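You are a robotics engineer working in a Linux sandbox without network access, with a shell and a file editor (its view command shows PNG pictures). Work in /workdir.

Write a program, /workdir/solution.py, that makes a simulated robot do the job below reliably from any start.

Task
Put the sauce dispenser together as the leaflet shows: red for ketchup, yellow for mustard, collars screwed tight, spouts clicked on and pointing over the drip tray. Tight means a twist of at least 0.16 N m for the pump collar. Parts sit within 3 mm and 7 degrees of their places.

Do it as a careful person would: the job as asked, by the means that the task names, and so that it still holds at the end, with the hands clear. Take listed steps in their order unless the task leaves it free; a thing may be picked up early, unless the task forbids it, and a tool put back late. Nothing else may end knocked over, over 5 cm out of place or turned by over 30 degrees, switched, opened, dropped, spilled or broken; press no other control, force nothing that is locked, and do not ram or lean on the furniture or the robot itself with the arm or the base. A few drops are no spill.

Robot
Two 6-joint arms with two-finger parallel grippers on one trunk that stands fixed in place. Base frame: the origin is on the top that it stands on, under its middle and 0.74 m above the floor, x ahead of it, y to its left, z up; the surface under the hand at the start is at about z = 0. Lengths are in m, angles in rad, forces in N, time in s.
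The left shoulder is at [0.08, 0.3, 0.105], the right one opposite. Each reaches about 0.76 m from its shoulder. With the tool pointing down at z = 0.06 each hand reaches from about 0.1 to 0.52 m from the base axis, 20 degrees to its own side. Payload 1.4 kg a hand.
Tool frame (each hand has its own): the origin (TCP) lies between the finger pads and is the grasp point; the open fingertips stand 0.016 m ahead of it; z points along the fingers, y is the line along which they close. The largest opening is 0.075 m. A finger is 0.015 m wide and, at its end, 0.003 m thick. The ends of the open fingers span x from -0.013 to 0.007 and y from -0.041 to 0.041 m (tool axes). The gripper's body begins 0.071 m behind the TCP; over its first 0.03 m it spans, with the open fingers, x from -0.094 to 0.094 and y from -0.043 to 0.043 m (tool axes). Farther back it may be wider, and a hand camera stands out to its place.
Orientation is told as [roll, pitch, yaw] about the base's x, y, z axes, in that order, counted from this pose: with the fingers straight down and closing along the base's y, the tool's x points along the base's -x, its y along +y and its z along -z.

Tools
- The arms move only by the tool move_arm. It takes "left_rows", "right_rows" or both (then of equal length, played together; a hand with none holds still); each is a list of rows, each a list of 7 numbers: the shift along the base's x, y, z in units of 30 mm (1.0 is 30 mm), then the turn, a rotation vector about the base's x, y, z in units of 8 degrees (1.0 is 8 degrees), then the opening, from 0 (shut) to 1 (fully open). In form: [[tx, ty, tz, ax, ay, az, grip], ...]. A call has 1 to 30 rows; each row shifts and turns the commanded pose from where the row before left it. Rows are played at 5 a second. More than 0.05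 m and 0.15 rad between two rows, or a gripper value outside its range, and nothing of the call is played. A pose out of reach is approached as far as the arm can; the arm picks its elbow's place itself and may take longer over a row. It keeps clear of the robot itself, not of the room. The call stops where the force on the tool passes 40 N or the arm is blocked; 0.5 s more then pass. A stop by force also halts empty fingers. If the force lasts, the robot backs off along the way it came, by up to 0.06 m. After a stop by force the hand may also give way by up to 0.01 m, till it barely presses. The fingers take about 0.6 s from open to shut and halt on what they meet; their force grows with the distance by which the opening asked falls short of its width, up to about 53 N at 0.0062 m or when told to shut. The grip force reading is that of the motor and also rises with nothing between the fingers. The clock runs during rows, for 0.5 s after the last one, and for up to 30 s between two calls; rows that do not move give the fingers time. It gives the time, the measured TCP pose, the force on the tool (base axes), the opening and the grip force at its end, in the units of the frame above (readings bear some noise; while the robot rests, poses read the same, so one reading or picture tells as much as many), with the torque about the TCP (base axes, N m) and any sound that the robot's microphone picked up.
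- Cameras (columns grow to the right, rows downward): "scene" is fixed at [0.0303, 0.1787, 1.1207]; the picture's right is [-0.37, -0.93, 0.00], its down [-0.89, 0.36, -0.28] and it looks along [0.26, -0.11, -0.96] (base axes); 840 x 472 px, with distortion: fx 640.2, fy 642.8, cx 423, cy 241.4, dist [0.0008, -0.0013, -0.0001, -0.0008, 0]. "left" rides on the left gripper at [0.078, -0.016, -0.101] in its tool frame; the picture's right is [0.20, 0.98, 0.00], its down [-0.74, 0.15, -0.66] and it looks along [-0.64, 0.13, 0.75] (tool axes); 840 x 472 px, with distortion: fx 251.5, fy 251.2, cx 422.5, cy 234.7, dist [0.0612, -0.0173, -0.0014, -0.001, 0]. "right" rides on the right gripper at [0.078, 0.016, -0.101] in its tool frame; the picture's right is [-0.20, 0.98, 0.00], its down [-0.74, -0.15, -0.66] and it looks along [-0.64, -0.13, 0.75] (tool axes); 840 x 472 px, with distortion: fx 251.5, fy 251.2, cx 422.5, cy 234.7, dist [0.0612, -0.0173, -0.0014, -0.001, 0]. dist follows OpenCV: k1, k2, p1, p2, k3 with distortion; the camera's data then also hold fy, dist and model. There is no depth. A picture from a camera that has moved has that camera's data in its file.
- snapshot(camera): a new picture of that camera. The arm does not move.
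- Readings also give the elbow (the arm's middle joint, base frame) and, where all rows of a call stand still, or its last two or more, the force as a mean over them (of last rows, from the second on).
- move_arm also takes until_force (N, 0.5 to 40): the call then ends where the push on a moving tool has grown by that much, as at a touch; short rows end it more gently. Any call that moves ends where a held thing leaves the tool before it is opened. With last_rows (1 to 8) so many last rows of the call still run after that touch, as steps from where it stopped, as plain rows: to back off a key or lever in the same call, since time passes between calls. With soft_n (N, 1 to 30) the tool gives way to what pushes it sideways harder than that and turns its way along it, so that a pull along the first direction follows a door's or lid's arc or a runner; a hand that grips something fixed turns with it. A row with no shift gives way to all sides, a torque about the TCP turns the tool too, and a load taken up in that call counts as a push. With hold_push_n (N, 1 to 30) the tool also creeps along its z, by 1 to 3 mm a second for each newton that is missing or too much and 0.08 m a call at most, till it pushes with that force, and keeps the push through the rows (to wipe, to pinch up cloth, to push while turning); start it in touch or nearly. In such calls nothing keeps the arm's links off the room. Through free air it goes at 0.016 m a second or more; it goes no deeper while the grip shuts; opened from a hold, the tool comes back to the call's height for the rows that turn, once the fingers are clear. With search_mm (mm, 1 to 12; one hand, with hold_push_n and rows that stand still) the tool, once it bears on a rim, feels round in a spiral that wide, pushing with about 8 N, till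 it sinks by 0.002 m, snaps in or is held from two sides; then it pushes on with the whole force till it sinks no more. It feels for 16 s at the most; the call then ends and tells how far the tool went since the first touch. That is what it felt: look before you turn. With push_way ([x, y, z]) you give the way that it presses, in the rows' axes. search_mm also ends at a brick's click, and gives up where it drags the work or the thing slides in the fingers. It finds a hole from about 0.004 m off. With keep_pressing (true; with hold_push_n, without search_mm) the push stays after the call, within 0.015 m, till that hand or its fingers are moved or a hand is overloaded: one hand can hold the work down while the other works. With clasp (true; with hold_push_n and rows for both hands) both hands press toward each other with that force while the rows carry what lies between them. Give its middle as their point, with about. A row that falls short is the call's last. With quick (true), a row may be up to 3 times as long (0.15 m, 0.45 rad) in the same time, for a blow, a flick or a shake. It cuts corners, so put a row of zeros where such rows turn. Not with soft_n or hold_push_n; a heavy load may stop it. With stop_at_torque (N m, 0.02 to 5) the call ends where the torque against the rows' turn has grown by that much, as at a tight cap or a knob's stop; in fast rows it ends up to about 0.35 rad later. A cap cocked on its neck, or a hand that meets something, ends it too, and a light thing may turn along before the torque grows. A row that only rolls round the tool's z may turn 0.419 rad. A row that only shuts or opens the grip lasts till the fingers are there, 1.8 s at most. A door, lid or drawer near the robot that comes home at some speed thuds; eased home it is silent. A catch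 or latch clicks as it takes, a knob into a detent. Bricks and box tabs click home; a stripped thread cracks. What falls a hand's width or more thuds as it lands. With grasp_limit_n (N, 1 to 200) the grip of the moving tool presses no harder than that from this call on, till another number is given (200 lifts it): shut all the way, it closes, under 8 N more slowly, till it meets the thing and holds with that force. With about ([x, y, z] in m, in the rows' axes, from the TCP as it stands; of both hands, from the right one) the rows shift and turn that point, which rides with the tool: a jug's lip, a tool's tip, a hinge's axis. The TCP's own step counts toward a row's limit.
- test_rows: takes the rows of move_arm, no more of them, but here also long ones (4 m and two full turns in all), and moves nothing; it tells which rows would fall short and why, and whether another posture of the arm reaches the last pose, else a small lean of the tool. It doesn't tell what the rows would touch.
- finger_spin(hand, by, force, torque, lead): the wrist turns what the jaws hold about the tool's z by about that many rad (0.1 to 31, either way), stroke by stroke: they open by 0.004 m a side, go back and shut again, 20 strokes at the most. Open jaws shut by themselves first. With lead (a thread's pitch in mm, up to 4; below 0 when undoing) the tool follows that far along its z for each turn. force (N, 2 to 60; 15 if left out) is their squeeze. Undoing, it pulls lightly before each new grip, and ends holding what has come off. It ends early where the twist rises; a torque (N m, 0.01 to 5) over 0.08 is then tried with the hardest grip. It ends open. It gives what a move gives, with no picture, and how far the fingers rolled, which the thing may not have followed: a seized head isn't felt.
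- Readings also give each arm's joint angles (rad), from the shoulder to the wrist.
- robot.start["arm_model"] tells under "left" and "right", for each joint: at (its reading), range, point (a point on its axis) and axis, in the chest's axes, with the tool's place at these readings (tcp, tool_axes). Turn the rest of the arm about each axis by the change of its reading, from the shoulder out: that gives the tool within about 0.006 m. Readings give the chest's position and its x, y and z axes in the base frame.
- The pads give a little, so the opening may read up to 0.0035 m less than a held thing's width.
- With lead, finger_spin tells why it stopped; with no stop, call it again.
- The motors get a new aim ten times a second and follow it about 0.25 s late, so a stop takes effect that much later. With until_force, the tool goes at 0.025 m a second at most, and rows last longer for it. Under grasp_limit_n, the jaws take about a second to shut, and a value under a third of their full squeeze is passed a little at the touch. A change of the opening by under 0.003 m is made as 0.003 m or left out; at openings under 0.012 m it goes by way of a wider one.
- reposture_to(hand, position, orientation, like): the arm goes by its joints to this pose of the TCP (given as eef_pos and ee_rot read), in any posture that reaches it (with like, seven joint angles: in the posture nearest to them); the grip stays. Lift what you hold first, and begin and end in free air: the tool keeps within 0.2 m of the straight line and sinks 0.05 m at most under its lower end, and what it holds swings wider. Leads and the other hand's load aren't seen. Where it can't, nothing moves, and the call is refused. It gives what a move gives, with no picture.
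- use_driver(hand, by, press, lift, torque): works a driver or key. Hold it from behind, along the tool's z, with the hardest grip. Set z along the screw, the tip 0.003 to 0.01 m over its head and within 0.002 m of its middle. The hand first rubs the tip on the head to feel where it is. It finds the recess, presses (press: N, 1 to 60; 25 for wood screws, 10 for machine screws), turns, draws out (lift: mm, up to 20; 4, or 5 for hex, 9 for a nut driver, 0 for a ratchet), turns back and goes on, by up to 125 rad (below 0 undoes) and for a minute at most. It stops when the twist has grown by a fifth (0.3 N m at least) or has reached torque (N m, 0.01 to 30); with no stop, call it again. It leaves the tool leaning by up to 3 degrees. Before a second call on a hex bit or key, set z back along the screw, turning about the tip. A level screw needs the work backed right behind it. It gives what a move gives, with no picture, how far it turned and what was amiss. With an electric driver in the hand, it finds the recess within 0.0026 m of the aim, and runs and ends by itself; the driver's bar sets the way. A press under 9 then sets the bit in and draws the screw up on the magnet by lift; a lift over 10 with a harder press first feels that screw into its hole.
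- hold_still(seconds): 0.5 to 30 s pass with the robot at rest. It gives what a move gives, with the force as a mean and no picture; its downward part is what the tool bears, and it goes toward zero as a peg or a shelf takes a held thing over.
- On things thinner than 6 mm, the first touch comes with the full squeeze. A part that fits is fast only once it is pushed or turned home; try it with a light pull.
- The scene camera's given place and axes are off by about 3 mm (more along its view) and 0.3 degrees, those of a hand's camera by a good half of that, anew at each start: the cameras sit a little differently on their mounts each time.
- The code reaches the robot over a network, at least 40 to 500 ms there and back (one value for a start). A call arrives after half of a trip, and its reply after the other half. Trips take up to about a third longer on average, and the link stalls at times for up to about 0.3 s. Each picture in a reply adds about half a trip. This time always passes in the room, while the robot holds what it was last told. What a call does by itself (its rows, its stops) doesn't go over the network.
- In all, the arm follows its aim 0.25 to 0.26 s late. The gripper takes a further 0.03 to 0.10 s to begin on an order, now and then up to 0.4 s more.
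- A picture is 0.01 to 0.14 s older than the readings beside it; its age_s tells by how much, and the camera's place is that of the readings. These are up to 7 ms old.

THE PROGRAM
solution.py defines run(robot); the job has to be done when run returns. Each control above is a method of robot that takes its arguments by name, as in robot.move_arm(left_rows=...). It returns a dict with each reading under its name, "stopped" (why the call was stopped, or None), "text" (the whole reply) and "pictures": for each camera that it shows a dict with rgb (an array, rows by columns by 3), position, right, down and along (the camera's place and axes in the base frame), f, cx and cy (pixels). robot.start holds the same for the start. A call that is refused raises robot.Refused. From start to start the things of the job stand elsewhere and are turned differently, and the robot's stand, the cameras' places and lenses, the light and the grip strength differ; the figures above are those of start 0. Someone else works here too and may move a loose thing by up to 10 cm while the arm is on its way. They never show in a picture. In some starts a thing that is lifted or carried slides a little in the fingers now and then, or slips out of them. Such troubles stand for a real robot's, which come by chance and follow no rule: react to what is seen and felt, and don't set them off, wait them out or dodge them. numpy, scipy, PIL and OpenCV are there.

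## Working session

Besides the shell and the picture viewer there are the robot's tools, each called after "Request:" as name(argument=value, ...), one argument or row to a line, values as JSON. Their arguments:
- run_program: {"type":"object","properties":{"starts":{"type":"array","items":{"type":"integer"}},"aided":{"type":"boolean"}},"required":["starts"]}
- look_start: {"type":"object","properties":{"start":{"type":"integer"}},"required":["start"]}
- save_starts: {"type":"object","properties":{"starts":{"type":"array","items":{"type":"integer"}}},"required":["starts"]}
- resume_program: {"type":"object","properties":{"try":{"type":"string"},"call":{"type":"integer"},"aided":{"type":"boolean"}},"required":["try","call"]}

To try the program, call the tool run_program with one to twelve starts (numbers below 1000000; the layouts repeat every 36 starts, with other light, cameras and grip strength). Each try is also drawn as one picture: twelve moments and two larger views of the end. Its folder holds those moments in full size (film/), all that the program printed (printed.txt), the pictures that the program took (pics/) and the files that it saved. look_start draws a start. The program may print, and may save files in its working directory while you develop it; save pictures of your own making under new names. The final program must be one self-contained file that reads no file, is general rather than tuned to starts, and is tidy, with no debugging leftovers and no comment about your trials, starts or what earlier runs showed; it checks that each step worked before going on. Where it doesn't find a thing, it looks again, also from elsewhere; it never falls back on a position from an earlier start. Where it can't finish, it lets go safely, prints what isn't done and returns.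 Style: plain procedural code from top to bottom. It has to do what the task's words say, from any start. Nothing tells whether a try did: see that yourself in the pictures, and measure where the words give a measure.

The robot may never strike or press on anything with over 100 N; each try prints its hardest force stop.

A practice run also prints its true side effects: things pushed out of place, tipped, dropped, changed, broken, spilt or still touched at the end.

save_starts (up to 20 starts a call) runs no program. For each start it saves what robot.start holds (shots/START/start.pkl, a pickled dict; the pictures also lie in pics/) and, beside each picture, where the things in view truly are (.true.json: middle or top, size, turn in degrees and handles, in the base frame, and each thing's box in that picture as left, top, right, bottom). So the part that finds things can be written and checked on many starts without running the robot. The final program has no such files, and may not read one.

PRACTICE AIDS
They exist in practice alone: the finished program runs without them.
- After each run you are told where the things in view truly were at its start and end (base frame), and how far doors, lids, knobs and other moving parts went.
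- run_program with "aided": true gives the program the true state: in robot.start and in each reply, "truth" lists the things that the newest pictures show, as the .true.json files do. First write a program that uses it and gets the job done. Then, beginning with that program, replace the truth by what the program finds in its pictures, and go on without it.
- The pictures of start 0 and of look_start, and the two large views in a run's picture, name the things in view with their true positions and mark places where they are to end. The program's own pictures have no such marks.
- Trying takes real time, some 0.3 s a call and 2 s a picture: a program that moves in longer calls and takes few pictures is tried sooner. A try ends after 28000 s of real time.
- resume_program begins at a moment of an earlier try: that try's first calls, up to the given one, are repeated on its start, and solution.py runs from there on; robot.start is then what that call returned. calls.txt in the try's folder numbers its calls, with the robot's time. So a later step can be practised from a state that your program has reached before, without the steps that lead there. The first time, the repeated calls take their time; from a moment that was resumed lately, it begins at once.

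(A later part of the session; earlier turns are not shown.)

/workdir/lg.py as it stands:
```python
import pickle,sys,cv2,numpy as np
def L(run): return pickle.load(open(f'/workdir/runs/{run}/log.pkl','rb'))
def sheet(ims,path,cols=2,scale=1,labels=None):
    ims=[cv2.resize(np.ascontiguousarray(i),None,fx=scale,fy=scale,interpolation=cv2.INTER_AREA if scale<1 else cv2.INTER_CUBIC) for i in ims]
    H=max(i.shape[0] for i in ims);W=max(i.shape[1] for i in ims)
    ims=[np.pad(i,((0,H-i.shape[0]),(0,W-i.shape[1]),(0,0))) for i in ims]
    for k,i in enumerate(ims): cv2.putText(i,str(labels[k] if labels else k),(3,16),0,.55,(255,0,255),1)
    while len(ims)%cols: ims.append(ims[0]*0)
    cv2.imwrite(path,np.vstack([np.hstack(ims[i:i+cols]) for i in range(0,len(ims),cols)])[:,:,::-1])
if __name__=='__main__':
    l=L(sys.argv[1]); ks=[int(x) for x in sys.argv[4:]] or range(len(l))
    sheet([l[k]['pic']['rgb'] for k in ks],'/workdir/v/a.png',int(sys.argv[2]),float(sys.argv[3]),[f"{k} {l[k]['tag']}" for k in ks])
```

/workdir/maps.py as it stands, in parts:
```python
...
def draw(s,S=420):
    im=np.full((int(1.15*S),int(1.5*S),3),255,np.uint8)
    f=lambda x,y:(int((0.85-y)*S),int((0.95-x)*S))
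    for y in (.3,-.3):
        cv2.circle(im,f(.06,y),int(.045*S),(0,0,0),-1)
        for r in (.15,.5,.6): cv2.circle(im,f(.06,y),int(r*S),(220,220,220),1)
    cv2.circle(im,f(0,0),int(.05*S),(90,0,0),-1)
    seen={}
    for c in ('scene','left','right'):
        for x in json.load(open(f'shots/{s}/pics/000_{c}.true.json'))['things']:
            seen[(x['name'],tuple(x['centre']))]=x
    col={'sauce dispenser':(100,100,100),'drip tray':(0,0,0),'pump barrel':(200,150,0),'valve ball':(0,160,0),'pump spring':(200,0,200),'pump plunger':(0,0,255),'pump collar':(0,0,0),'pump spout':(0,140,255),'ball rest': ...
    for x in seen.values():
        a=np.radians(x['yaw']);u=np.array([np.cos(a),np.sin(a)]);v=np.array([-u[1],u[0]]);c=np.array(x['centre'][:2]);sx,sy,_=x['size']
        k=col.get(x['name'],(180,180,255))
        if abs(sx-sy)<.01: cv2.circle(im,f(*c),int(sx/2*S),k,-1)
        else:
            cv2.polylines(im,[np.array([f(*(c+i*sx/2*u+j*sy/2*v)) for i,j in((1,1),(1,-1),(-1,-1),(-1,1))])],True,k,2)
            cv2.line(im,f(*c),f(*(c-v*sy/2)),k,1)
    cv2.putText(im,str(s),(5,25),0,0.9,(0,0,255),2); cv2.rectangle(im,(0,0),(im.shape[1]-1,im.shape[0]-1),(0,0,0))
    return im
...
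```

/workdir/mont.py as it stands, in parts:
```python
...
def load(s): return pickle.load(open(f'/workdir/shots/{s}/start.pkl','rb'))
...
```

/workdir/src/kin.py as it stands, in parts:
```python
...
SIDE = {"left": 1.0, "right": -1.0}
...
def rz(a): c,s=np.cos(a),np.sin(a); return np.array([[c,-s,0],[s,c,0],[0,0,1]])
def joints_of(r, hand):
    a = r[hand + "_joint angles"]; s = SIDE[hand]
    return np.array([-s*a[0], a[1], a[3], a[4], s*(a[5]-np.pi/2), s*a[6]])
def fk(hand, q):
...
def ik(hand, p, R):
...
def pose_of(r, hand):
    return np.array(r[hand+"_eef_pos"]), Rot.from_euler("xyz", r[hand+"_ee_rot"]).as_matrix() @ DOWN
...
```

View /workdir/v/b.png

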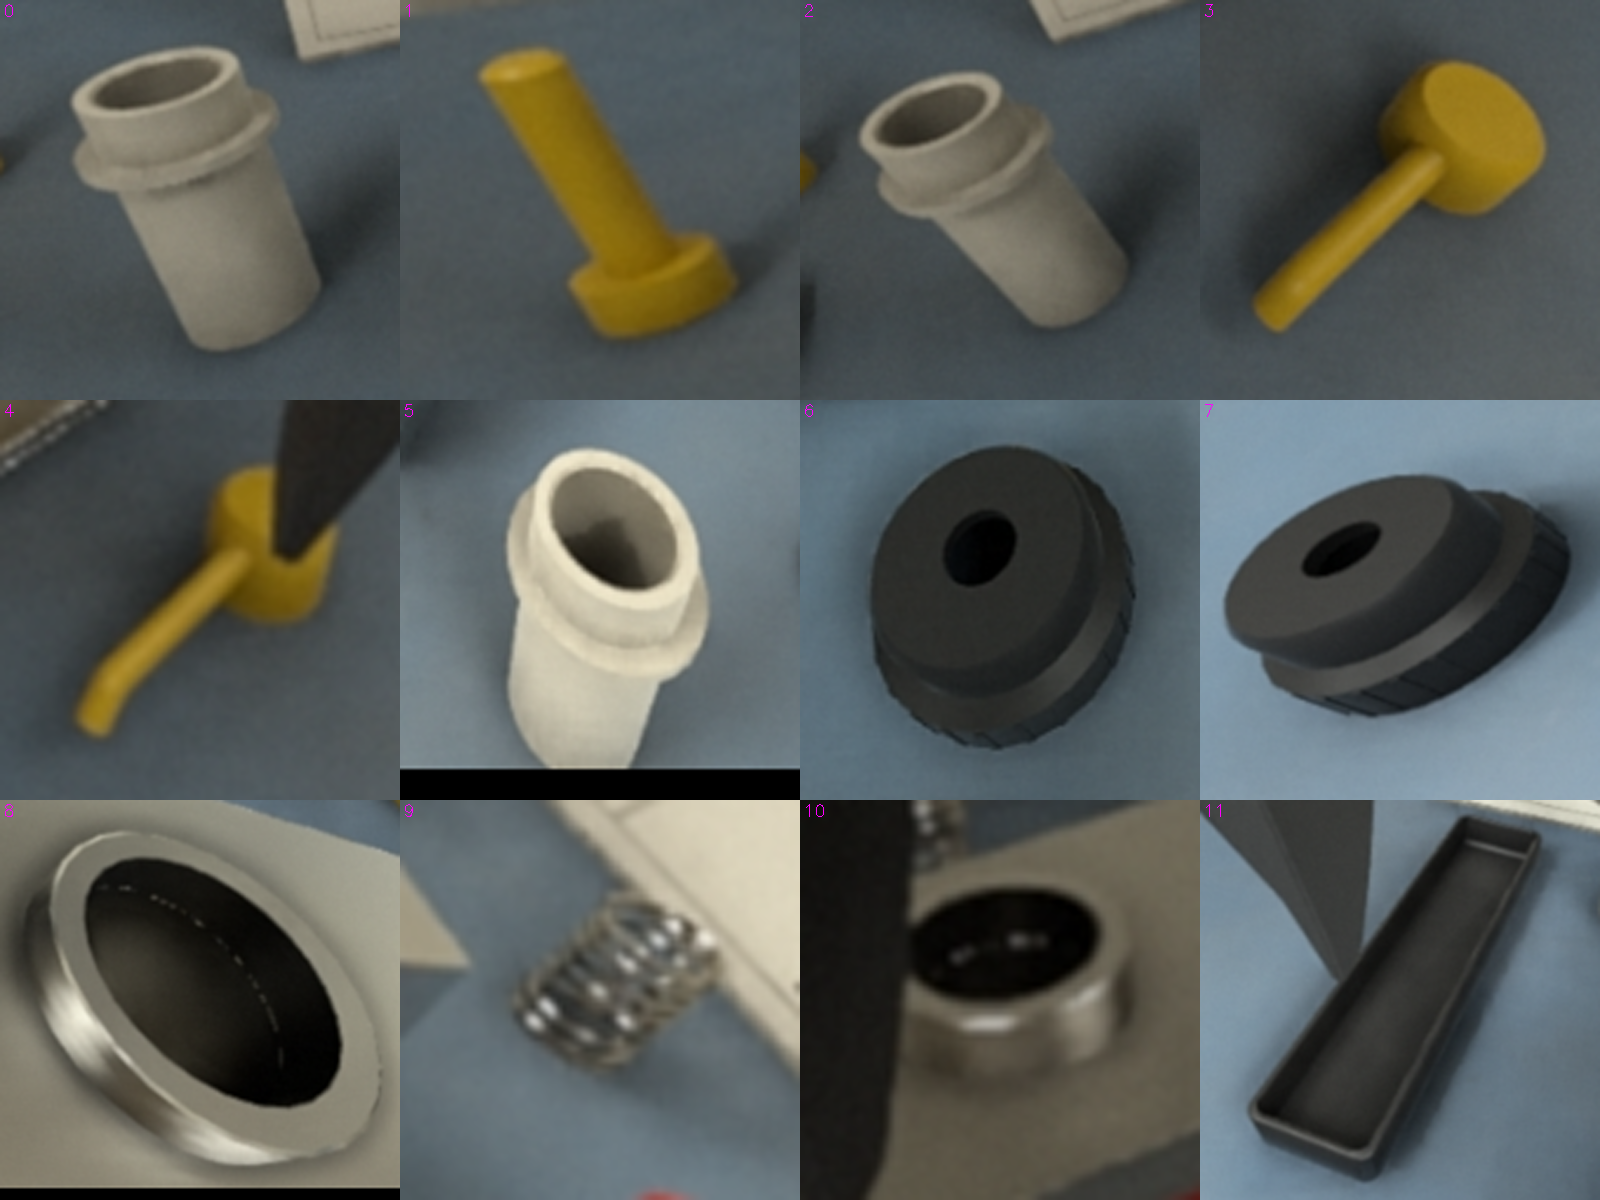

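```bash
cd /workdir; cat > src/vis0.py <<'E'
import cv2
def T_of(p,R=np.eye(3)):
    T=np.eye(4);T[:3,:3]=R;T[:3,3]=p;return T
def apply(T,X): return X@T[:3,:3].T+T[:3,3]
def inv(T): return T_of(-T[:3,:3].T@T[:3,3],T[:3,:3].T)
def rotv(v): return cv2.Rodrigues(np.asarray(v,float))[0]
def view_of(pic):
    return dict(rgb=pic['rgb'],img=cv2.GaussianBlur(pic['rgb'].astype(np.float32),(0,0),.6),T=T_of(pic['position'],np.array([pic['right'],pic['down'],pic['along']]).T),f=np.array([pic['f'],pic.get('fy',pic['f'])]),c=np.array([pic['cx'],pic['cy']]),dist=np.array(pic.get('dist',np.zeros(5)),float))
def pixels(v,X):
    z=np.maximum(X[...,2],1e-3);x=X[...,0]/z;y=X[...,1]/z
    r2=np.minimum(x*x+y*y,4.2);k1,k2,p1,p2,k3=v['dist'];k=1+r2*(k1+r2*(k2+r2*k3))
    return np.stack([x*k+2*p1*x*y+p2*(r2+2*x*x),y*k+p1*(r2+2*y*y)+2*p2*x*y],-1)*v['f']+v['c']
def frame_along(a):
    a=a/np.linalg.norm(a);u=np.cross(a,[1,0,0] if abs(a[0])<.9 else [0,1,0]);u/=np.linalg.norm(u)
    return np.array([u,np.cross(a,u),a]).T
def cyl(r,z0,z1,x=0,y=0,r1=None): return ('cyl',T_of([x,y,z0]),r,z1-z0,r if r1 is None else r1)
def rod(r,a,b):
    a=np.array(a,float);b=np.array(b,float);return ('cyl',T_of(a,frame_along(b-a)),r,np.linalg.norm(b-a),r)
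def box(lo,hi): lo=np.array(lo,float);hi=np.array(hi,float);return ('box',T_of((lo+hi)/2),(hi-lo)/2)
def ring(r,z,x=0,y=0): return ('ring',T_of([x,y,z]),r)
def line(a,b): return ('line',np.eye(4),np.array(a,float),np.array(b,float))
def sphere(r,z): return ('ball',T_of([0,0,z]),r)
def hidden(model,X,eye,tol=3e-4):
    out=np.zeros(len(X),bool)
    for s in model:
        if s[0] in('ring','line'): continue
        Ti=inv(s[1]);P=apply(Ti,X);D=apply(Ti,eye)-P;D=np.where(abs(D)<1e-9,1e-9,D)
        lo=np.zeros(len(X));hi=np.ones(len(X))
        if s[0]=='box':
            a=(-s[2]+tol-P)/D;b=(s[2]-tol-P)/D
            lo=np.maximum(lo,np.minimum(a,b).max(1));hi=np.minimum(hi,np.maximum(a,b).min(1))
        else:
            n=2 if s[0]=='cyl' else 3; r=(min(s[2],s[4]) if n==2 else s[2])-tol
            A=(D[:,:n]**2).sum(1);B=(P[:,:n]*D[:,:n]).sum(1);d=B*B-A*((P[:,:n]**2).sum(1)-r*r);q=np.sqrt(np.maximum(d,0))
            lo=np.maximum(lo,(-B-q)/A);hi=np.minimum(hi,(-B+q)/A)
            if n==2:
                a=(-P[:,2]+1e-5)/D[:,2];b=(s[3]-1e-5-P[:,2])/D[:,2]
                lo=np.maximum(lo,np.minimum(a,b));hi=np.minimum(hi,np.maximum(a,b))
        out|=hi>lo+1e-6
    return out
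def edges(model,eye,n=40,m=12):
    Xs=[];Ts=[];ids=[]
    t=(np.arange(n)+.5)/n*2*np.pi;C=np.stack([np.cos(t),np.sin(t),0*t],1);Ct=np.stack([-np.sin(t),np.cos(t),0*t],1);u=((np.arange(m)+.5)/m)[:,None]
    for i,s in enumerate(model):
        e=apply(inv(s[1]),eye);P=[];D=[]
        def seg(a,b): P.append(a+(b-a)*u);D.append(np.tile((b-a)/np.linalg.norm(b-a),(m,1)))
        if s[0]=='ring': P.append(C*s[2]);D.append(Ct)
        if s[0]=='line': seg(s[2],s[3])
        if s[0]=='ball':
            F=frame_along(e);d=np.linalg.norm(e);k=s[2]/d
            P.append((C*s[2]*np.sqrt(1-k*k)+[0,0,s[2]*k])@F.T);D.append(Ct@F.T)
        if s[0]=='cyl':
            P+=[C*s[2],C*s[4]+[0,0,s[3]]];D+=[Ct,Ct]
            for k in(-1,1):
                a=np.arctan2(e[1],e[0])+k*np.arccos(min(1,s[2]/np.hypot(e[0],e[1])));w=np.array([np.cos(a),np.sin(a),0])
                seg(w*s[2],w*s[4]+[0,0,s[3]])
        if s[0]=='box':
            for ax in range(3):
                for a in(-1,1):
                    for b in(-1,1):
                        seg(np.roll([-1,a,b],ax)*s[2],np.roll([1,a,b],ax)*s[2])
        P=np.vstack(P);Xs.append(apply(s[1],P));Ts.append(np.vstack(D)@s[1][:3,:3].T);ids.append(np.full(len(P),i))
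    return np.vstack(Xs),np.vstack(Ts),np.concatenate(ids)
def search(v,uv,nrm,reach):
    step=.5 if reach<=6 else 1.0
    s=np.arange(-reach-1,reach+1.01,step);tan=nrm[:,::-1]*[1,-1];prof=0
    for k in(-1,0,1):
        g=(uv[:,None]+s[None,:,None]*nrm[:,None]+k*tan[:,None]).astype(np.float32)
        prof=prof+cv2.remap(v['img'],g[...,0],g[...,1],cv2.INTER_LINEAR,borderMode=cv2.BORDER_REPLICATE)/3
    k=int(round(.5/step+.01)) or 1
    d=np.linalg.norm(prof[:,2*k:]-prof[:,:-2*k],axis=2)/(2*k*step);s=s[k:-k]
    peak=(d[:,1:-1]>=d[:,:-2])&(d[:,1:-1]>d[:,2:])
    sc=np.where(peak,np.sqrt(d[:,1:-1])*np.exp(-.5*(s[1:-1]/(.7*reach))**2),0);j=sc.argmax(1)+1;i=np.arange(len(uv))
    a,b,c=d[i,j-1],d[i,j],d[i,j+1]
    return s[j]+step*np.clip(.5*(a-c)/np.minimum(a-2*b+c,-1e-6),-.5,.5),np.where(sc.max(1)>0,b,0)
E
cat > calib.py <<'E'
import sys,json,pickle
exec(open('src/kin.py').read());exec(open('src/vis0.py').read())
from lg import *
np.set_printoptions(precision=4,suppress=True,linewidth=170)
DIM=dict(b_r=.018,b_fr=.023,b_f0=.078,b_f1=.082,b_tr=.018,b_in=.0145,b_h=.097,p_r=.013,p_h=.012,p_rr=.007,p_H=.08,c_r=.029,c_h=.022,c_h2=.026,c_r2=.024,c_H=.04,c_in=.008,s_r=.017,s_h=.03,s_tr=.005,s_tz=.02,s_l=.07,s_e=.083,s_ez=.008,
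 d_x=.115,d_y0=-.0285,d_y1=.0815,d_h=.09,n_x=.057,n_y=.027,n_r=.025,n_in=.0195,n_h=.104,h_x=.098,h_y=-.0815,h_h=.014,t_x=.094,t_y=.024,t_h=.022,r_x=.05,r_y=.02,r_h=.014,l_x0=.012,l_x1=.102,l_z0=.05,l_z1=.08)
def models(d):
    class D: pass
    D.__dict__ if 0 else None
    for k,x in d.items(): setattr(D,k,x)
    o=.035
    lab=[]
    for sg in(-1,1):
        P=[[sg*D.l_x0,D.d_y0-.0004,D.l_z0],[sg*D.l_x1,D.d_y0-.0004,D.l_z0],[sg*D.l_x1,D.d_y0-.0004,D.l_z1],[sg*D.l_x0,D.d_y0-.0004,D.l_z1]]
        lab+=[line(P[i],P[(i+1)%4]) for i in range(4)]
    return {'pump barrel':[cyl(D.b_r,0,D.b_f0),cyl(D.b_fr,D.b_f0,D.b_f1),cyl(D.b_tr,D.b_f1,D.b_h),ring(D.b_in,D.b_h)],
    'pump plunger':[cyl(D.p_r,0,D.p_h),cyl(D.p_rr,D.p_h,D.p_H)],
    'pump collar':[cyl(D.c_r,0,D.c_h),cyl(D.c_r2,D.c_h2,D.c_H),ring(D.c_in,D.c_H),cyl(D.c_r,D.c_h,D.c_h2,r1=D.c_r2)],
    'pump spout':[cyl(D.s_r,0,D.s_h,0,o),rod(D.s_tr,[0,o,D.s_tz],[0,o-D.s_l,D.s_tz]),rod(D.s_tr,[0,o-D.s_l,D.s_tz],[0,o-D.s_e,D.s_ez])],
    'valve ball':[sphere(.0095,.0095)],
    'ball rest':[box([-D.r_x,-D.r_y,0],[D.r_x,D.r_y,D.r_h])],
    'drip tray':[box([-D.t_x,-D.t_y,0],[D.t_x,D.t_y,D.t_h])],
    'sauce dispenser':[box([-D.d_x,D.d_y0,0],[D.d_x,D.d_y1,D.d_h])]+[f for k in(-1,1) for f in(cyl(D.n_r,D.d_h,D.n_h,k*D.n_x,D.n_y),ring(D.n_in,D.n_h,k*D.n_x,D.n_y))]+[box([-D.h_x,D.h_y,0],[D.h_x,D.d_y0,D.h_h])]+lab}
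def things(s):
    return [(t['name'],T_of([*t['centre'][:2],t['foot_top_z'][0]],rz(np.radians(t['yaw'])))) for t in json.load(open(f'shots/{s%36}/pics/000_scene.true.json'))['things']]
def gripmask(v,h):
    m=np.zeros((472,840),np.uint8)
    P=np.array([(355,178),(195,298),(230,420),(280,472),(590,472),(630,385),(560,270),(492,202),(470,335),(425,335),(425,362),(330,355)])
    if h=='right': P=P*[-1,1]+[848,4]
    if h!='scene': cv2.fillPoly(m,[P],1); m=cv2.dilate(m,np.ones((11,11)))
    return m
def samples(v,Tc,th,M,mask):
    out=[]
    for k,(n,T) in enumerate(th):
        if n not in M: continue
        eye=apply(inv(T),Tc[:3,3]);X,D,ids=edges(M[n],eye);ok=~hidden(M[n],X,eye);W=apply(T,X)
        for j,(n2,T2) in enumerate(th):
            if j!=k and n2 in M: ok&=~hidden(M[n2],apply(inv(T2),W),apply(inv(T2),Tc[:3,3]))
        A=inv(Tc)@T;C=apply(A,X);uv=pixels(v,C);t=pixels(v,apply(A,X+D*1e-4))-uv;t/=np.linalg.norm(t,axis=1)[:,None]+1e-12
        ok&=(C[:,2]>.03)&(uv>5).all(1)&(uv<[835,467]).all(1)&((C[:,0]**2+C[:,1]**2)<3.5*C[:,2]**2)
        ok[ok]=mask[uv[ok,1].astype(int),uv[ok,0].astype(int)]==0
        if ok.any(): out.append((k,ok,X[ok],uv[ok],t[ok][:,::-1]*[1,-1]))
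    return out
def bump(T,x,piv=np.zeros(3)):
    R=rotv(x[3:]);return T@T_of(x[:3]+piv-R@piv,R)
def fitcam(v,Tc,th,M,mask,reaches=(14,10,7,5,3,2,2)):
    for reach in reaches:
        S=samples(v,Tc,th,M,mask)
        if not S: return Tc,0
        W=np.vstack([apply(th[s[0]][1],s[2]) for s in S]);uv=np.vstack([s[3] for s in S]);nr=np.vstack([s[4] for s in S])
        off,st=search(v,uv,nr,reach);w0=np.minimum(st/8,1)**2
        J=np.stack([((pixels(v,apply(inv(bump(Tc,e*1e-5)),W))-uv)*nr).sum(1)/1e-5 for e in np.eye(6)],1);x=np.zeros(6)
        for it in range(6):
            w=w0/(1+((off-J@x)/(reach*.3))**2);x=np.linalg.solve(J.T@(J*w[:,None])+np.eye(6)*1e2,J.T@(w*off))
        Tc=bump(Tc,x)
    return Tc,float(((abs(off)<.8)*(st>4)).mean())
def coarse(v,th,M,mask):
    g=np.sqrt(sum(cv2.Sobel(v['img'],-1,*k)**2 for k in((1,0),(0,1))).sum(2));g=cv2.GaussianBlur(np.minimum(g,60),(0,0),2.5)
    S=samples(v,v['T'],th,M,mask)
    if not S: return [v['T']]
    W=np.vstack([apply(th[s[0]][1],s[2]) for s in S])[::2];res=[]
    piv=np.array([0,-.02,.125])
    for a in np.arange(-6,6.1,1.2):
     for b in np.arange(-6,6.1,1.2):
      for c in np.arange(-6,6.1,2):
        T=bump(v['T'],np.r_[0,0,0,np.radians([a,b,c])],piv);uv=np.clip(pixels(v,apply(inv(T),W)),0,[839,471]).astype(int)
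        res.append((g[uv[:,1],uv[:,0]].mean(),T))
    return [T for _,T in sorted(res,key=lambda x:-x[0])[:4]]
def draw(v,Tc,th,M,mask,sc=1):
    im=cv2.resize(v['rgb'],None,fx=sc,fy=sc,interpolation=cv2.INTER_CUBIC)
    for s in samples(v,Tc,th,M,mask):
        for u in s[3]: cv2.circle(im,tuple(np.round((u+.5)*sc-.5).astype(int)),0 if sc<3 else 1,(0,255,0),-1)
    return im
if __name__=='__main__':
    M=models(DIM);res={}
    for run,s in (('005_start4',4),('005_start40',4),('005_start21',21)):
        l=L(run);th=things(s);ims=[]
        for k,e in enumerate(l):
            v=view_of(e['pic']);mask=gripmask(v,e['cam'])
            Tc,q=max((fitcam(v,T,th,M,mask) for T in coarse(v,th,M,mask)),key=lambda x:x[1]);res[run,k]=(Tc,q)
            if k in(2,4,19,21) : ims.append(draw(v,Tc,th,M,mask))
        print(run,np.round([res[run,k][1] for k in range(len(l))],2))
        if run=='005_start4': sheet(ims,'v/a.png')
    pickle.dump(res,open('cal1.pkl','wb'))
E
time python3 calib.py
```

```text
005_start4 [0.49 0.49 0.5  0.43 0.46 0.47 0.52 0.37 0.57 0.52 0.45 0.52 0.58 0.52 0.37 0.45 0.55 0.55 0.5  0.53 0.57 0.59 0.55 0.56 0.54 0.54 0.53 0.52 0.56 0.49 0.5  0.56]
005_start40 [0.51 0.56 0.58 0.53 0.54 0.53 0.56 0.44 0.61 0.59 0.52 0.58 0.66 0.6  0.45 0.54 0.54 0.56 0.53 0.55 0.62 0.59 0.55 0.54 0.55 0.56 0.54 0.53 0.54 0.47 0.51 0.59]
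005_start21 [0.49 0.47 0.48 0.59 0.53 0.48 0.59 0.49 0.81 0.6  0.48 0.44 0.64 0.6  0.51 0.52 0.67 0.54 0.56 0.53 0.69 0.58 0.48 0.47 0.57 0.56 0.52 0.53 0.61 0.42 0.55 0.51]
real	1m52.411s
user	1m51.699s
sys	0m0.169s
```

View /workdir/v/a.png

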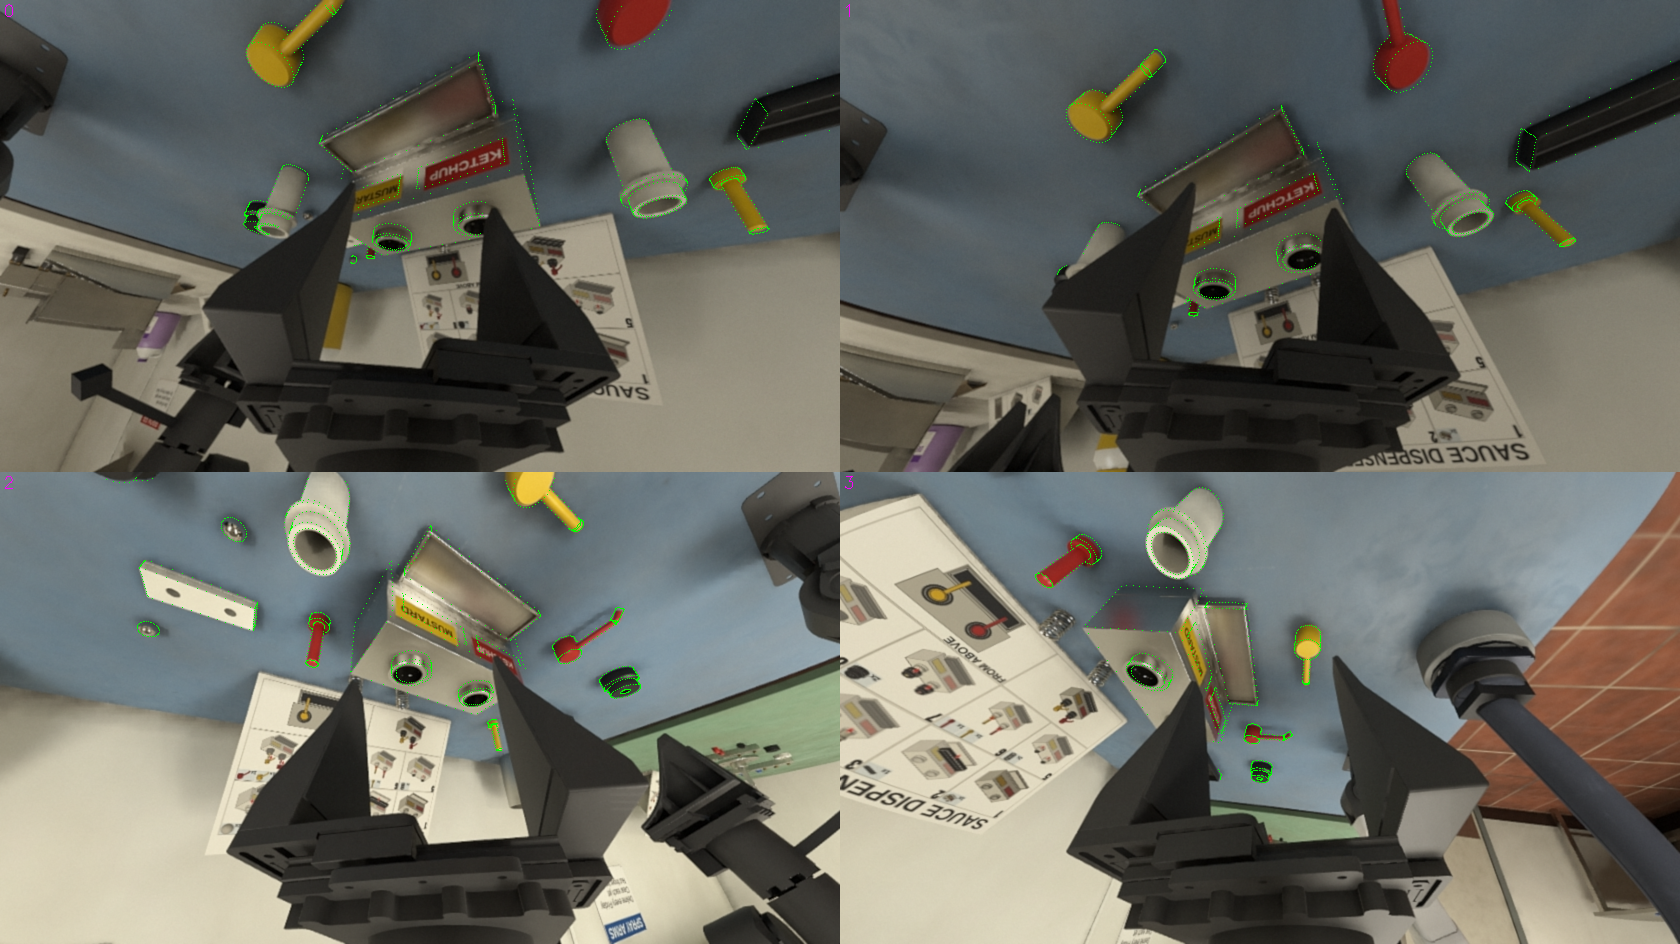

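```bash
cd /workdir; cat > ba.py <<'E'
from calib import *
import scipy.sparse as sp, scipy.sparse.linalg as spl
def bundle(sets,cams,dim,models,reaches=(4,3,2,2,1.5),fixed=(),maskf=None):
    # sets: {layout: things}; cams: list of dict(v,T,mask,set)
    keys=[k for k in dim if k not in fixed]; dim=dict(dim); d0=dict(dim)
    oidx={}; 
    for s in sets:
        for k in range(len(sets[s])): oidx[s,k]=len(keys)+3*len(oidx)
    c0=len(keys)+3*len(oidx); N=c0+6*len(cams); acc=np.zeros(N)
    for reach in reaches:
        M=models(dim);Md=[models({**dim,k:dim[k]+1e-5}) for k in keys]
        dep={n:[i for i in range(len(keys)) if not np.allclose(edges(M[n],np.array([.3,.2,.3]))[0],edges(Md[i][n],np.array([.3,.2,.3]))[0],atol=1e-9,rtol=0)] for n in M}
        H=np.zeros((N,N));g=np.zeros(N);qs=[]
        for ci,c in enumerate(cams):
            v,Tc,th=c['v'],c['T'],sets[c['set']];inl=[]
            for k,ok,X,uv,nr in samples(v,Tc,th,M,c['mask']):
                n,T=th[k];off,st=search(v,uv,nr,reach);w=np.minimum(st/10,1)**2/(1+(off/(reach*.25))**2)**2/.5**2;inl.append((abs(off)<.6)&(st>4))
                f=lambda A,X:((pixels(v,apply(A,X))-uv)*nr).sum(1)/1e-5
                eye=apply(inv(T),Tc[:3,3]);A=inv(Tc)@T
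                J=[f(A,edges(Md[i][n],eye)[0][ok]) for i in dep[n]]+[f(inv(Tc)@bump(T,np.eye(6)[i]*1e-5),X) for i in(0,1,5)]+[f(inv(bump(Tc,e*1e-5))@T,X) for e in np.eye(6)]
                if n in('pump barrel','pump plunger','pump collar','valve ball'): J[-7]=J[-7]*0
                J=np.array(J).T;ix=dep[n]+[oidx[c['set'],k]+i for i in range(3)]+[c0+6*ci+i for i in range(6)]
                H[np.ix_(ix,ix)]+=J.T@(J*w[:,None]);g[ix]+=J.T@(w*off)
            c['q']=np.concatenate(inl).mean() if inl else 0
        pr=np.r_[np.full(len(keys),1/.003**2),np.tile([1/.00008**2,1/.00008**2,1/.002**2],len(oidx)),np.full(6*len(cams),1e2)]
        a=acc.copy();a[c0:]=0
        x=np.linalg.solve(H+np.diag(pr),g-pr*a)*1.3;acc+=x
        for i,k in enumerate(keys): dim[k]+=x[i]
        for (s,k),i in oidx.items(): sets[s][k]=(sets[s][k][0],bump(sets[s][k][1],np.array([x[i],x[i+1],0,0,0,x[i+2]])))
        for ci,c in enumerate(cams): c['T']=bump(c['T'],x[c0+6*ci:c0+6*ci+6])
        print(reach,np.mean([c['q'] for c in cams]).round(3),flush=True)
    print({k:round(float(x)*1000,1) for k,x in dim.items()})
    return dim
if __name__=='__main__':
    res=pickle.load(open('cal1.pkl','rb'));sets={4:things(4),21:things(21)};cams=[]
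    for run,s in (('005_start4',4),('005_start40',4),('005_start21',21)):
        for k,e in enumerate(L(run)):
            v=view_of(e['pic']);cams.append(dict(v=v,T=res[run,k][0],mask=gripmask(v,e['cam']),set=s,run=run,k=k,e=e))
    dim=bundle(sets,cams,DIM,models,(6,5,4,4,3,3,3,2,2,2,2,1.5,1.5,1.5))
    pickle.dump((dim,sets,[dict(T=c['T'],T0=c['v']['T'],q=c['q'],run=c['run'],k=c['k'],cam=c['e']['cam'],r=c['e']['r'],cmd=c['e']['cmd']) for c in cams]),open('cal2.pkl','wb'))
    print(np.round([c['q'] for c in cams],2))
E
time python3 ba.py
```

```text
6 0.394
5 0.493
4 0.551
4 0.595
3 0.623
3 0.626
3 0.63
2 0.641
2 0.64
2 0.641
2 0.642
1.5 0.645
1.5 0.644
1.5 0.644
{'b_r': 18.1, 'b_fr': 23.0, 'b_f0': 74.1, 'b_f1': 78.0, 'b_tr': 18.1, 'b_in': 13.7, 'b_h': 95.8, 'p_r': 12.9, 'p_h': 14.5, 'p_rr': 6.7, 'p_H': 76.7, 'c_r': 29.0, 'c_h': 17.9, 'c_h2': 22.2, 'c_r2': 23.6, 'c_H': 39.1, 'c_in': 7.3, 's_r': 16.9, 's_h': 25.5, 's_tr': 4.2, 's_tz': 19.1, 's_l': 71.9, 's_e': 81.1, 's_ez': 8.7, 'd_x': 115.1, 'd_y0': -27.4, 'd_y1': 81.8, 'd_h': 88.8, 'n_x': 58.1, 'n_y': 29.0, 'n_r': 22.5, 'n_in': 20.5, 'n_h': 102.1, 'h_x': 98.5, 'h_y': -80.9, 'h_h': 7.9, 't_x': 93.0, 't_y': 21.9, 't_h': 21.2, 'r_x': 50.0, 'r_y': 20.0, 'r_h': 12.6, 'l_x0': 10.7, 'l_x1': 101.8, 'l_z0': 49.5, 'l_z1': 81.6}
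[0.57 0.7  0.63 0.48 0.63 0.64 0.63 0.52 0.77 0.67 0.6  0.61 0.73 0.52 0.51 0.64 0.64 0.73 0.6  0.64 0.7  0.67 0.65 0.67 0.64 0.63 0.68 0.58 0.72 0.58 0.64 0.63 0.6
 0.74 0.69 0.59 0.68 0.71 0.73 0.56 0.83 0.74 0.64 0.68 0.8  0.64 0.58 0.72 0.64 0.73 0.6  0.64 0.69 0.68 0.63 0.64 0.65 0.64 0.69 0.6  0.73 0.54 0.65 0.64 0.65 0.6
 0.55 0.64 0.5  0.64 0.74 0.61 0.64 0.69 0.63 0.55 0.76 0.69 0.58 0.66 0.76 0.72 0.65 0.62 0.79 0.63 0.6  0.5  0.66 0.63 0.67 0.61 0.72 0.36 0.63 0.61]
real	1m36.391s
user	1m35.704s
sys	0m0.652s
```

```bash
cd /workdir; cat > errm.py <<'E'
from calib import *
from scipy.optimize import least_squares
dim,sets,cams=pickle.load(open('cal2.pkl','rb'))
def FK(h,q): return T_of(*fk(h,q))
for run in ('005_start4','005_start40','005_start21'):
  for h in SIDE:
    cs=[c for c in cams if c['run']==run and c['cam']==h and c['q']>.5]
    Tt=[T_of(*pose_of(c['r'],h)) for c in cs]; qs=[ik(h,T[:3,3],T[:3,:3]) for T in Tt]
    mount=inv(Tt[0])@cs[0]['T0']
    if run=='005_start4':
      for c,T,q in list(zip(cs,Tt,qs))[:9]:
        E=inv(T)@c['T']@inv(mount); print(h,c['k'],np.round(q,2),np.round(E[:3,3]*1000,1),np.round(np.degrees(Rot.from_matrix(E[:3,:3]).as_rotvec()),2))
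    sg=[np.sign(ik(h,*c['cmd'][h])-q) for c,q in zip(cs,qs)]
    def res(x,mode):
        o=[]
        for c,q,s in zip(cs,qs,sg):
            dq=x[:6].copy()
            if mode>=1: dq+=x[12:18]*s
            if mode>=2: dq[1:4]+=x[18:21]*np.array([np.sin(q[1])*.6+np.sin(q[1]+q[2]-.24)*.4,np.sin(q[1]+q[2]-.24),np.sin(q[1]+q[2]+q[3])])
            E=inv(bump(FK(h,q+dq),x[6:12])@mount)@c['T']; o+=[*E[:3,3]*1000,*np.degrees(Rot.from_matrix(E[:3,:3]).as_rotvec())*4]
        return np.r_[o,x[:6]*5,x[6:9]*50,x[9:]*5]
    for mode in (0,1,2):
        s=least_squares(res,np.zeros(21),args=(mode,)); r=s.fun[:6*len(cs)].reshape(-1,6)
        print(run,h,mode,'rms mm',r[:,:3].std(0).round(2),'deg',(r[:,3:].std(0)/4).round(2),'dq',np.degrees(s.x[:6]).round(1),'tool',(s.x[6:9]*1000).round(1),np.degrees(s.x[9:12]).round(1),np.degrees(s.x[12:]).round(2) if mode else '')
E
python3 errm.py
```

```text
left 0 [-0.47  0.08  1.6   0.99 -0.01  0.01] [ 0.4 -2.6 -1.1] [-1.34 -0.37  0.86]
left 1 [-0.22  0.09  1.52  1.25 -0.02  1.08] [ 1.  -1.6 -0.6] [-0.15 -1.57  0.94]
left 2 [-0.77 -0.15  1.75  1.17 -0.02  0.02] [-0.4 -2.5  1.1] [-1.88 -0.28  0.59]
left 4 [-0.75  0.11  1.52  1.43  0.02 -0.02] [-2.3 -3.2  1.2] [-2.14 -0.45  1.08]
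left 5 [-0.56 -0.49  1.85  1.41  0.01 -0.21] [-1.2 -3.3 -1.6] [-1.65 -0.15  0.94]
left 6 [-0.98 -0.43  1.85  1.46  0.01 -0.02] [-2.7 -2.8  1.9] [-2.33 -0.45  0.84]
left 7 [-0.59 -0.03  1.73  1.07 -0.02  0.69] [ 2.3 -1.7  0.5] [-1.31 -1.63  1.39]
left 8 [ 0.1   0.1   1.32  1.26 -0.    0.01] [-0.8 -1.1 -3.2] [-0.96 -0.4   0.55]
left 9 [-0.42 -0.57  1.88  1.45  0.08 -0.6 ] [-1.1 -2.2 -2.6] [-1.66  0.03  0.43]
005_start4 left 0 rms mm [2.03 1.34 1.63] deg [0.24 0.34 0.34] dq [-0.8 -0.6  2.1 -1.8  1.7  0.3] tool [-1.8 -3.  -7.4] [-0.1 -0.2  0.4] 
005_start4 left 1 rms mm [2.02 1.25 1.55] deg [0.26 0.26 0.27] dq [-0.6 -0.4  2.  -2.   1.7  0.3] tool [-1.  -3.6 -7.8] [-0.1 -0.   0.6] [-0.09 -0.11 -0.13 -0.06 -0.1  -0.22  0.    0.    0.  ]
005_start4 left 2 rms mm [2.02 1.2  1.5 ] deg [0.25 0.26 0.28] dq [-0.7 -0.6 -0.  -2.1  1.7  0.4] tool [-1.2 -3.7 -6.8] [-0.   0.   0.6] [-0.09 -0.13 -0.11 -0.02 -0.11 -0.22  0.37  1.95  0.73]
right 16 [-0.04 -0.23  1.77  1.25  0.01 -0.01] [3.  2.3 3.5] [-0.38  1.7   1.74]
right 17 [ 0.39 -0.31  1.9   1.39 -0.    0.35] [ 3.1 -0.4  2.4] [-0.68  1.65  2.06]
right 18 [ 0.22 -0.07  1.46  1.39 -0.    0.01] [3.5 0.7 2.4] [-0.14  1.95  1.46]
right 19 [ 0.78 -0.02  1.41  1.39  0.    0.  ] [ 6.3 -3.2  2.5] [0.44 2.11 1.71]
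right 20 [-0.1   0.07  1.55  1.41 -0.01  0.01] [0.9 2.1 1.6] [-0.29  1.54  1.6 ]
right 21 [ 0.99 -0.25  1.66  1.45 -0.03  0.73] [8.7 2.  3. ] [-1.22  1.89  1.93]
right 22 [ 1.05 -0.3   1.88  1.16 -0.01  0.02] [ 8.8 -5.4  2.7] [0.64 2.58 1.47]
right 23 [ 0.59 -0.27  1.83  1.46  0.01 -0.7 ] [ 0.4 -3.4  2. ] [1.54 1.24 1.45]
right 24 [ 0.31  0.29  1.16  1.37  0.   -0.01] [3.1 0.4 2.4] [0.02 2.14 1.83]
005_start4 right 0 rms mm [2.26 1.65 1.07] deg [0.2  0.25 0.28] dq [-0.8  0.9 -0.3  1.3 -0.2 -0.7] tool [0.9 2.3 1.1] [-0.3  0.1  0.1] 
005_start4 right 1 rms mm [1.95 1.46 1.04] deg [0.2  0.28 0.23] dq [-0.9  0.9 -0.5  1.5 -0.1 -0.7] tool [1.  2.1 1.7] [-0.2  0.1  0.1] [-0.21 -0.04  0.07 -0.11 -0.08 -0.12  0.    0.    0.  ]
005_start4 right 2 rms mm [1.94 1.4  1.04] deg [0.18 0.29 0.23] dq [-0.9  0.9  0.4  1.3 -0.  -0.7] tool [1.  1.9 2.3] [-0.1  0.1  0.2] [-0.22 -0.03  0.1  -0.05 -0.07 -0.12  0.   -1.11  1.03]
005_start40 left 0 rms mm [2.08 1.12 1.55] deg [0.25 0.27 0.31] dq [-0.9 -0.5  1.6 -1.6  1.8  0.1] tool [-2.3 -0.8 -4.7] [-0.2 -0.   0.1] 
005_start40 left 1 rms mm [2.05 0.99 1.46] deg [0.27 0.25 0.31] dq [-0.7 -0.4  1.8 -1.8  1.7  0.1] tool [-2.  -1.4 -5.9] [-0.2 -0.1  0.3] [-0.05 -0.16 -0.16 -0.02  0.01 -0.04  0.    0.    0.  ]
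005_start40 left 2 rms mm [2.05 0.93 1.4 ] deg [0.24 0.26 0.32] dq [-0.8 -0.6 -0.6 -1.9  1.7  0.1] tool [-2.1 -1.4 -4.7] [-0.2  0.   0.3] [-0.05 -0.23 -0.19  0.02 -0.01 -0.03  0.4   2.37  0.88]
005_start40 right 0 rms mm [2.32 1.6  1.03] deg [0.2  0.24 0.23] dq [-0.8  0.7 -0.   1.1 -0.2 -0.7] tool [1.9 1.2 2.7] [-0.2  0.2  0.4] 
005_start40 right 1 rms mm [1.76 1.32 0.96] deg [0.21 0.17 0.34] dq [-0.8  0.6 -0.1  1.4 -0.  -0.6] tool [0.6 0.6 3.7] [-0.1  0.1  0.5] [-0.35 -0.04  0.07 -0.1  -0.05  0.07  0.    0.    0.  ]
005_start40 right 2 rms mm [1.74 1.3  0.98] deg [0.19 0.18 0.34] dq [-0.8  0.6  0.1  1.3  0.  -0.6] tool [0.6 0.4 4.4] [-0.   0.   0.5] [-0.35 -0.04  0.09 -0.05 -0.04  0.07  0.15 -0.38  0.86]
005_start21 left 0 rms mm [4.51 2.38 3.19] deg [0.52 0.64 0.39] dq [-0.8 -1.4  2.4 -2.6  0.9  0.6] tool [-0.5 -1.4 -8.7] [-0.5 -0.3 -0.3] 
005_start21 left 1 rms mm [4.26 2.2  3.01] deg [0.52 0.62 0.45] dq [-0.9 -1.3  2.2 -2.5  1.   0.7] tool [-0.2 -1.5 -8.6] [-0.3 -0.4 -0.3] [ 0.24  0.14 -0.06  0.01  0.22 -0.34  0.    0.    0.  ]
005_start21 left 2 rms mm [4.32 2.2  2.74] deg [0.46 0.63 0.45] dq [-1.  -2.   4.3 -2.9  1.   0.7] tool [ -0.4  -1.4 -10.5] [-0.3 -0.3 -0.3] [ 0.22 -0.08 -0.08  0.02  0.2  -0.32  2.2  -1.71 -0.23]
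005_start21 right 0 rms mm [4.81 3.2  2.11] deg [0.23 0.26 0.22] dq [-0.8  2.5 -1.6  2.5 -0.4  1.2] tool [ 0.4 -0.1  0.5] [-0.4 -0.1 -1.1] 
005_start21 right 1 rms mm [3.57 2.51 1.87] deg [0.26 0.38 0.36] dq [-1.   2.2 -1.5  2.9 -0.1  1.3] tool [-2.3 -1.   1.5] [-0.1 -0.3 -1.1] [-0.77 -0.09  0.14 -0.04 -0.19  0.37  0.    0.    0.  ]
005_start21 right 2 rms mm [3.55 2.35 1.67] deg [0.35 0.37 0.36] dq [-1.   2.7  1.   2.5 -0.1  1.3] tool [-1.9 -1.   0.8] [-0.1 -0.3 -1.1] [-0.77  0.03  0.13  0.03 -0.19  0.35 -1.43 -2.46  0.61]
```

```bash
cd /workdir; cat > errm.py <<'E'
from calib import *
from scipy.optimize import least_squares
dim,sets,cams=pickle.load(open('cal2.pkl','rb'))
def FK(h,q): return T_of(*fk(h,q))
for run in ('005_start4','005_start40','005_start21'):
  for h in SIDE:
    cs=[c for c in cams if c['run']==run and c['cam']==h and c['q']>.5]
    Tt=[T_of(*pose_of(c['r'],h)) for c in cs]; qs=[ik(h,T[:3,3],T[:3,:3]) for T in Tt]
    mount=inv(Tt[0])@cs[0]['T0']
    sg=[np.sign(ik(h,*c['cmd'][h])-q) for c,q in zip(cs,qs)]
    def res(x,mode):
        o=[]
        for c,q,s in zip(cs,qs,sg):
            dq=x[:6].copy()
            if mode>=1: dq+=x[12:18]*s
            if mode>=2: dq[1:4]+=x[18:21]*np.array([np.sin(q[1])*.6+np.sin(q[1]+q[2]-.24)*.4,np.sin(q[1]+q[2]-.24),np.sin(q[1]+q[2]+q[3])])
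            E=inv(T_of(x[21:24])@bump(FK(h,q+dq),x[6:12])@mount)@c['T']; o+=[*E[:3,3]*1000,*np.degrees(Rot.from_matrix(E[:3,:3]).as_rotvec())*4]
        return np.r_[o,x[:6]*5,x[6:9]*300,x[9:12]*200,x[12:]*5]
    for mode in (0,1,2):
        s=least_squares(res,np.zeros(24),args=(mode,)); r=s.fun[:6*len(cs)].reshape(-1,6)
        print(run[4:],h,mode,'mm',r[:,:3].std(0).round(2),'deg',(r[:,3:].std(0)/4).round(2),'dq',np.degrees(s.x[:6]).round(1),'tool',(s.x[6:9]*1000).round(1),'base',(s.x[21:]*1000).round(1),np.degrees(s.x[12:21]).round(2) if mode==2 else '')
    x=s.x; q=joints_of(__import__('mont').load(int(run.split('start')[1])%36),h); print('   at home',((FK(h,q+x[:6])[:3,3]+x[21:]-FK(h,q)[:3,3])*1000).round(1))
E
python3 errm.py
```

```text
start4 left 0 mm [0.98 1.19 0.9 ] deg [0.25 0.32 0.36] dq [-0.5 -0.   0.7 -1.1  1.6 -0.3] tool [-2.1 -1.6 -0.6] base [-5.8 -1.3  2.1] 
start4 left 1 mm [0.99 1.18 0.8 ] deg [0.26 0.26 0.28] dq [-0.4 -0.   0.7 -1.2  1.6 -0.5] tool [-1.4 -1.8  0. ] base [-6.  -1.5  2.9] 
start4 left 2 mm [1.   1.18 0.76] deg [0.21 0.26 0.29] dq [-0.3 -0.5  1.3 -1.8  1.6 -0.5] tool [-1.4 -1.9  1.1] base [-5.9 -1.8  5.9] [-0.12 -0.01  0.05 -0.06 -0.14 -0.18  0.79 -0.03  0.46]
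   at home [-3.8  1.3  2.3]
start4 right 0 mm [0.6  0.56 0.5 ] deg [0.2  0.25 0.28] dq [-0.  -0.1 -0.1  2.2 -0.3 -1.7] tool [-0.2  1.1 -0.1] base [ 6.8 -0.2 -4. ] 
start4 right 1 mm [0.53 0.56 0.37] deg [0.18 0.25 0.2 ] dq [-0.   0.  -0.2  2.2 -0.2 -1.7] tool [0.4 1.2 0.6] base [ 6.6 -0.2 -3. ] 
start4 right 2 mm [0.52 0.56 0.26] deg [0.15 0.25 0.2 ] dq [-0.  -0.2 -0.3  1.9 -0.2 -1.7] tool [0.4 1.  1.8] base [ 6.6 -0.1 -1.7] [-0.04 -0.06  0.02 -0.07 -0.03 -0.17  0.38  0.23  0.93]
   at home [-0.2  0.4  2. ]
start40 left 0 mm [0.63 1.03 0.74] deg [0.24 0.27 0.32] dq [-0.4 -0.   0.6 -1.1  1.6 -0.6] tool [-2.  -0.   0.5] base [-5.3 -1.7  1.9] 
start40 left 1 mm [0.58 1.   0.71] deg [0.23 0.25 0.33] dq [-0.4  0.1  0.4 -1.   1.6 -0.6] tool [-2.2 -0.1  0.7] base [-5.5 -1.5  1.6] 
start40 left 2 mm [0.6  0.99 0.67] deg [0.21 0.26 0.33] dq [-0.3 -0.2  0.3 -1.4  1.6 -0.6] tool [-2.2 -0.2  1.5] base [-5.4 -1.6  3.4] [-0.1  -0.07 -0.    0.01 -0.02 -0.    0.39  0.46  0.6 ]
   at home [-0.8  1.5  2.2]
start40 right 0 mm [0.58 0.57 0.71] deg [0.2  0.24 0.24] dq [ 0.1 -0.2  0.3  1.8 -0.3 -1.9] tool [ 0.9 -0.1  1.3] base [ 6.7 -0.3 -3.4] 
start40 right 1 mm [0.6  0.54 0.56] deg [0.19 0.19 0.24] dq [ 0.  -0.2  0.3  1.9 -0.2 -1.9] tool [ 0.8 -0.2  2.1] base [ 6.2 -0.5 -2.6] 
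start40 right 2 mm [0.6  0.54 0.51] deg [0.16 0.2  0.25] dq [ 0.  -0.3 -0.6  1.7 -0.2 -1.9] tool [ 0.8 -0.3  3.1] base [ 6.3 -0.3 -1.8] [-0.09 -0.07  0.01 -0.07 -0.   -0.04  0.41  0.93  0.65]
   at home [1.2 0.8 3.7]
start21 left 0 mm [4.24 1.25 2.41] deg [0.52 0.64 0.39] dq [-0.9 -0.8  2.1 -3.2  1.   1. ] tool [-0.6 -1.5  1.8] base [-8.2  3.8 10.3] 
start21 left 1 mm [4.1  1.32 2.37] deg [0.51 0.6  0.42] dq [-0.8 -1.   2.6 -3.3  1.   0.9] tool [-0.7 -1.6  3.2] base [-8.   3.1 13.2] 
start21 left 2 mm [4.06 1.43 2.12] deg [0.43 0.6  0.41] dq [-0.7 -2.4 10.2 -5.4  1.   0.8] tool [-0.7 -1.7  3.7] base [-8.   2.5 22.5] [-0.01 -0.02  0.03  0.03  0.13 -0.22  3.11 -5.44  0.45]
   at home [-29.3   1.   -5.4]
start21 right 0 mm [0.33 0.56 0.43] deg [0.22 0.23 0.16] dq [-0.2 -0.1  0.1  3.8 -0.4  1.7] tool [-1.4 -0.1 -2.1] base [14.5  4.5 -5.1] 
start21 right 1 mm [0.4  0.57 0.29] deg [0.21 0.18 0.14] dq [-0.2 -0.1  0.   3.8 -0.4  1.7] tool [-1.5 -0.1 -1.5] base [13.8  4.3 -4.5] 
start21 right 2 mm [0.38 0.58 0.24] deg [0.21 0.17 0.14] dq [-0.2  0.  -0.5  3.7 -0.3  1.7] tool [-1.4 -0.2 -1. ] base [13.8  4.2 -4.3] [-0.15 -0.04 -0.01 -0.03 -0.07  0.01 -0.14  0.41  0.55]
   at home [0.3 0.4 0.6]
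```

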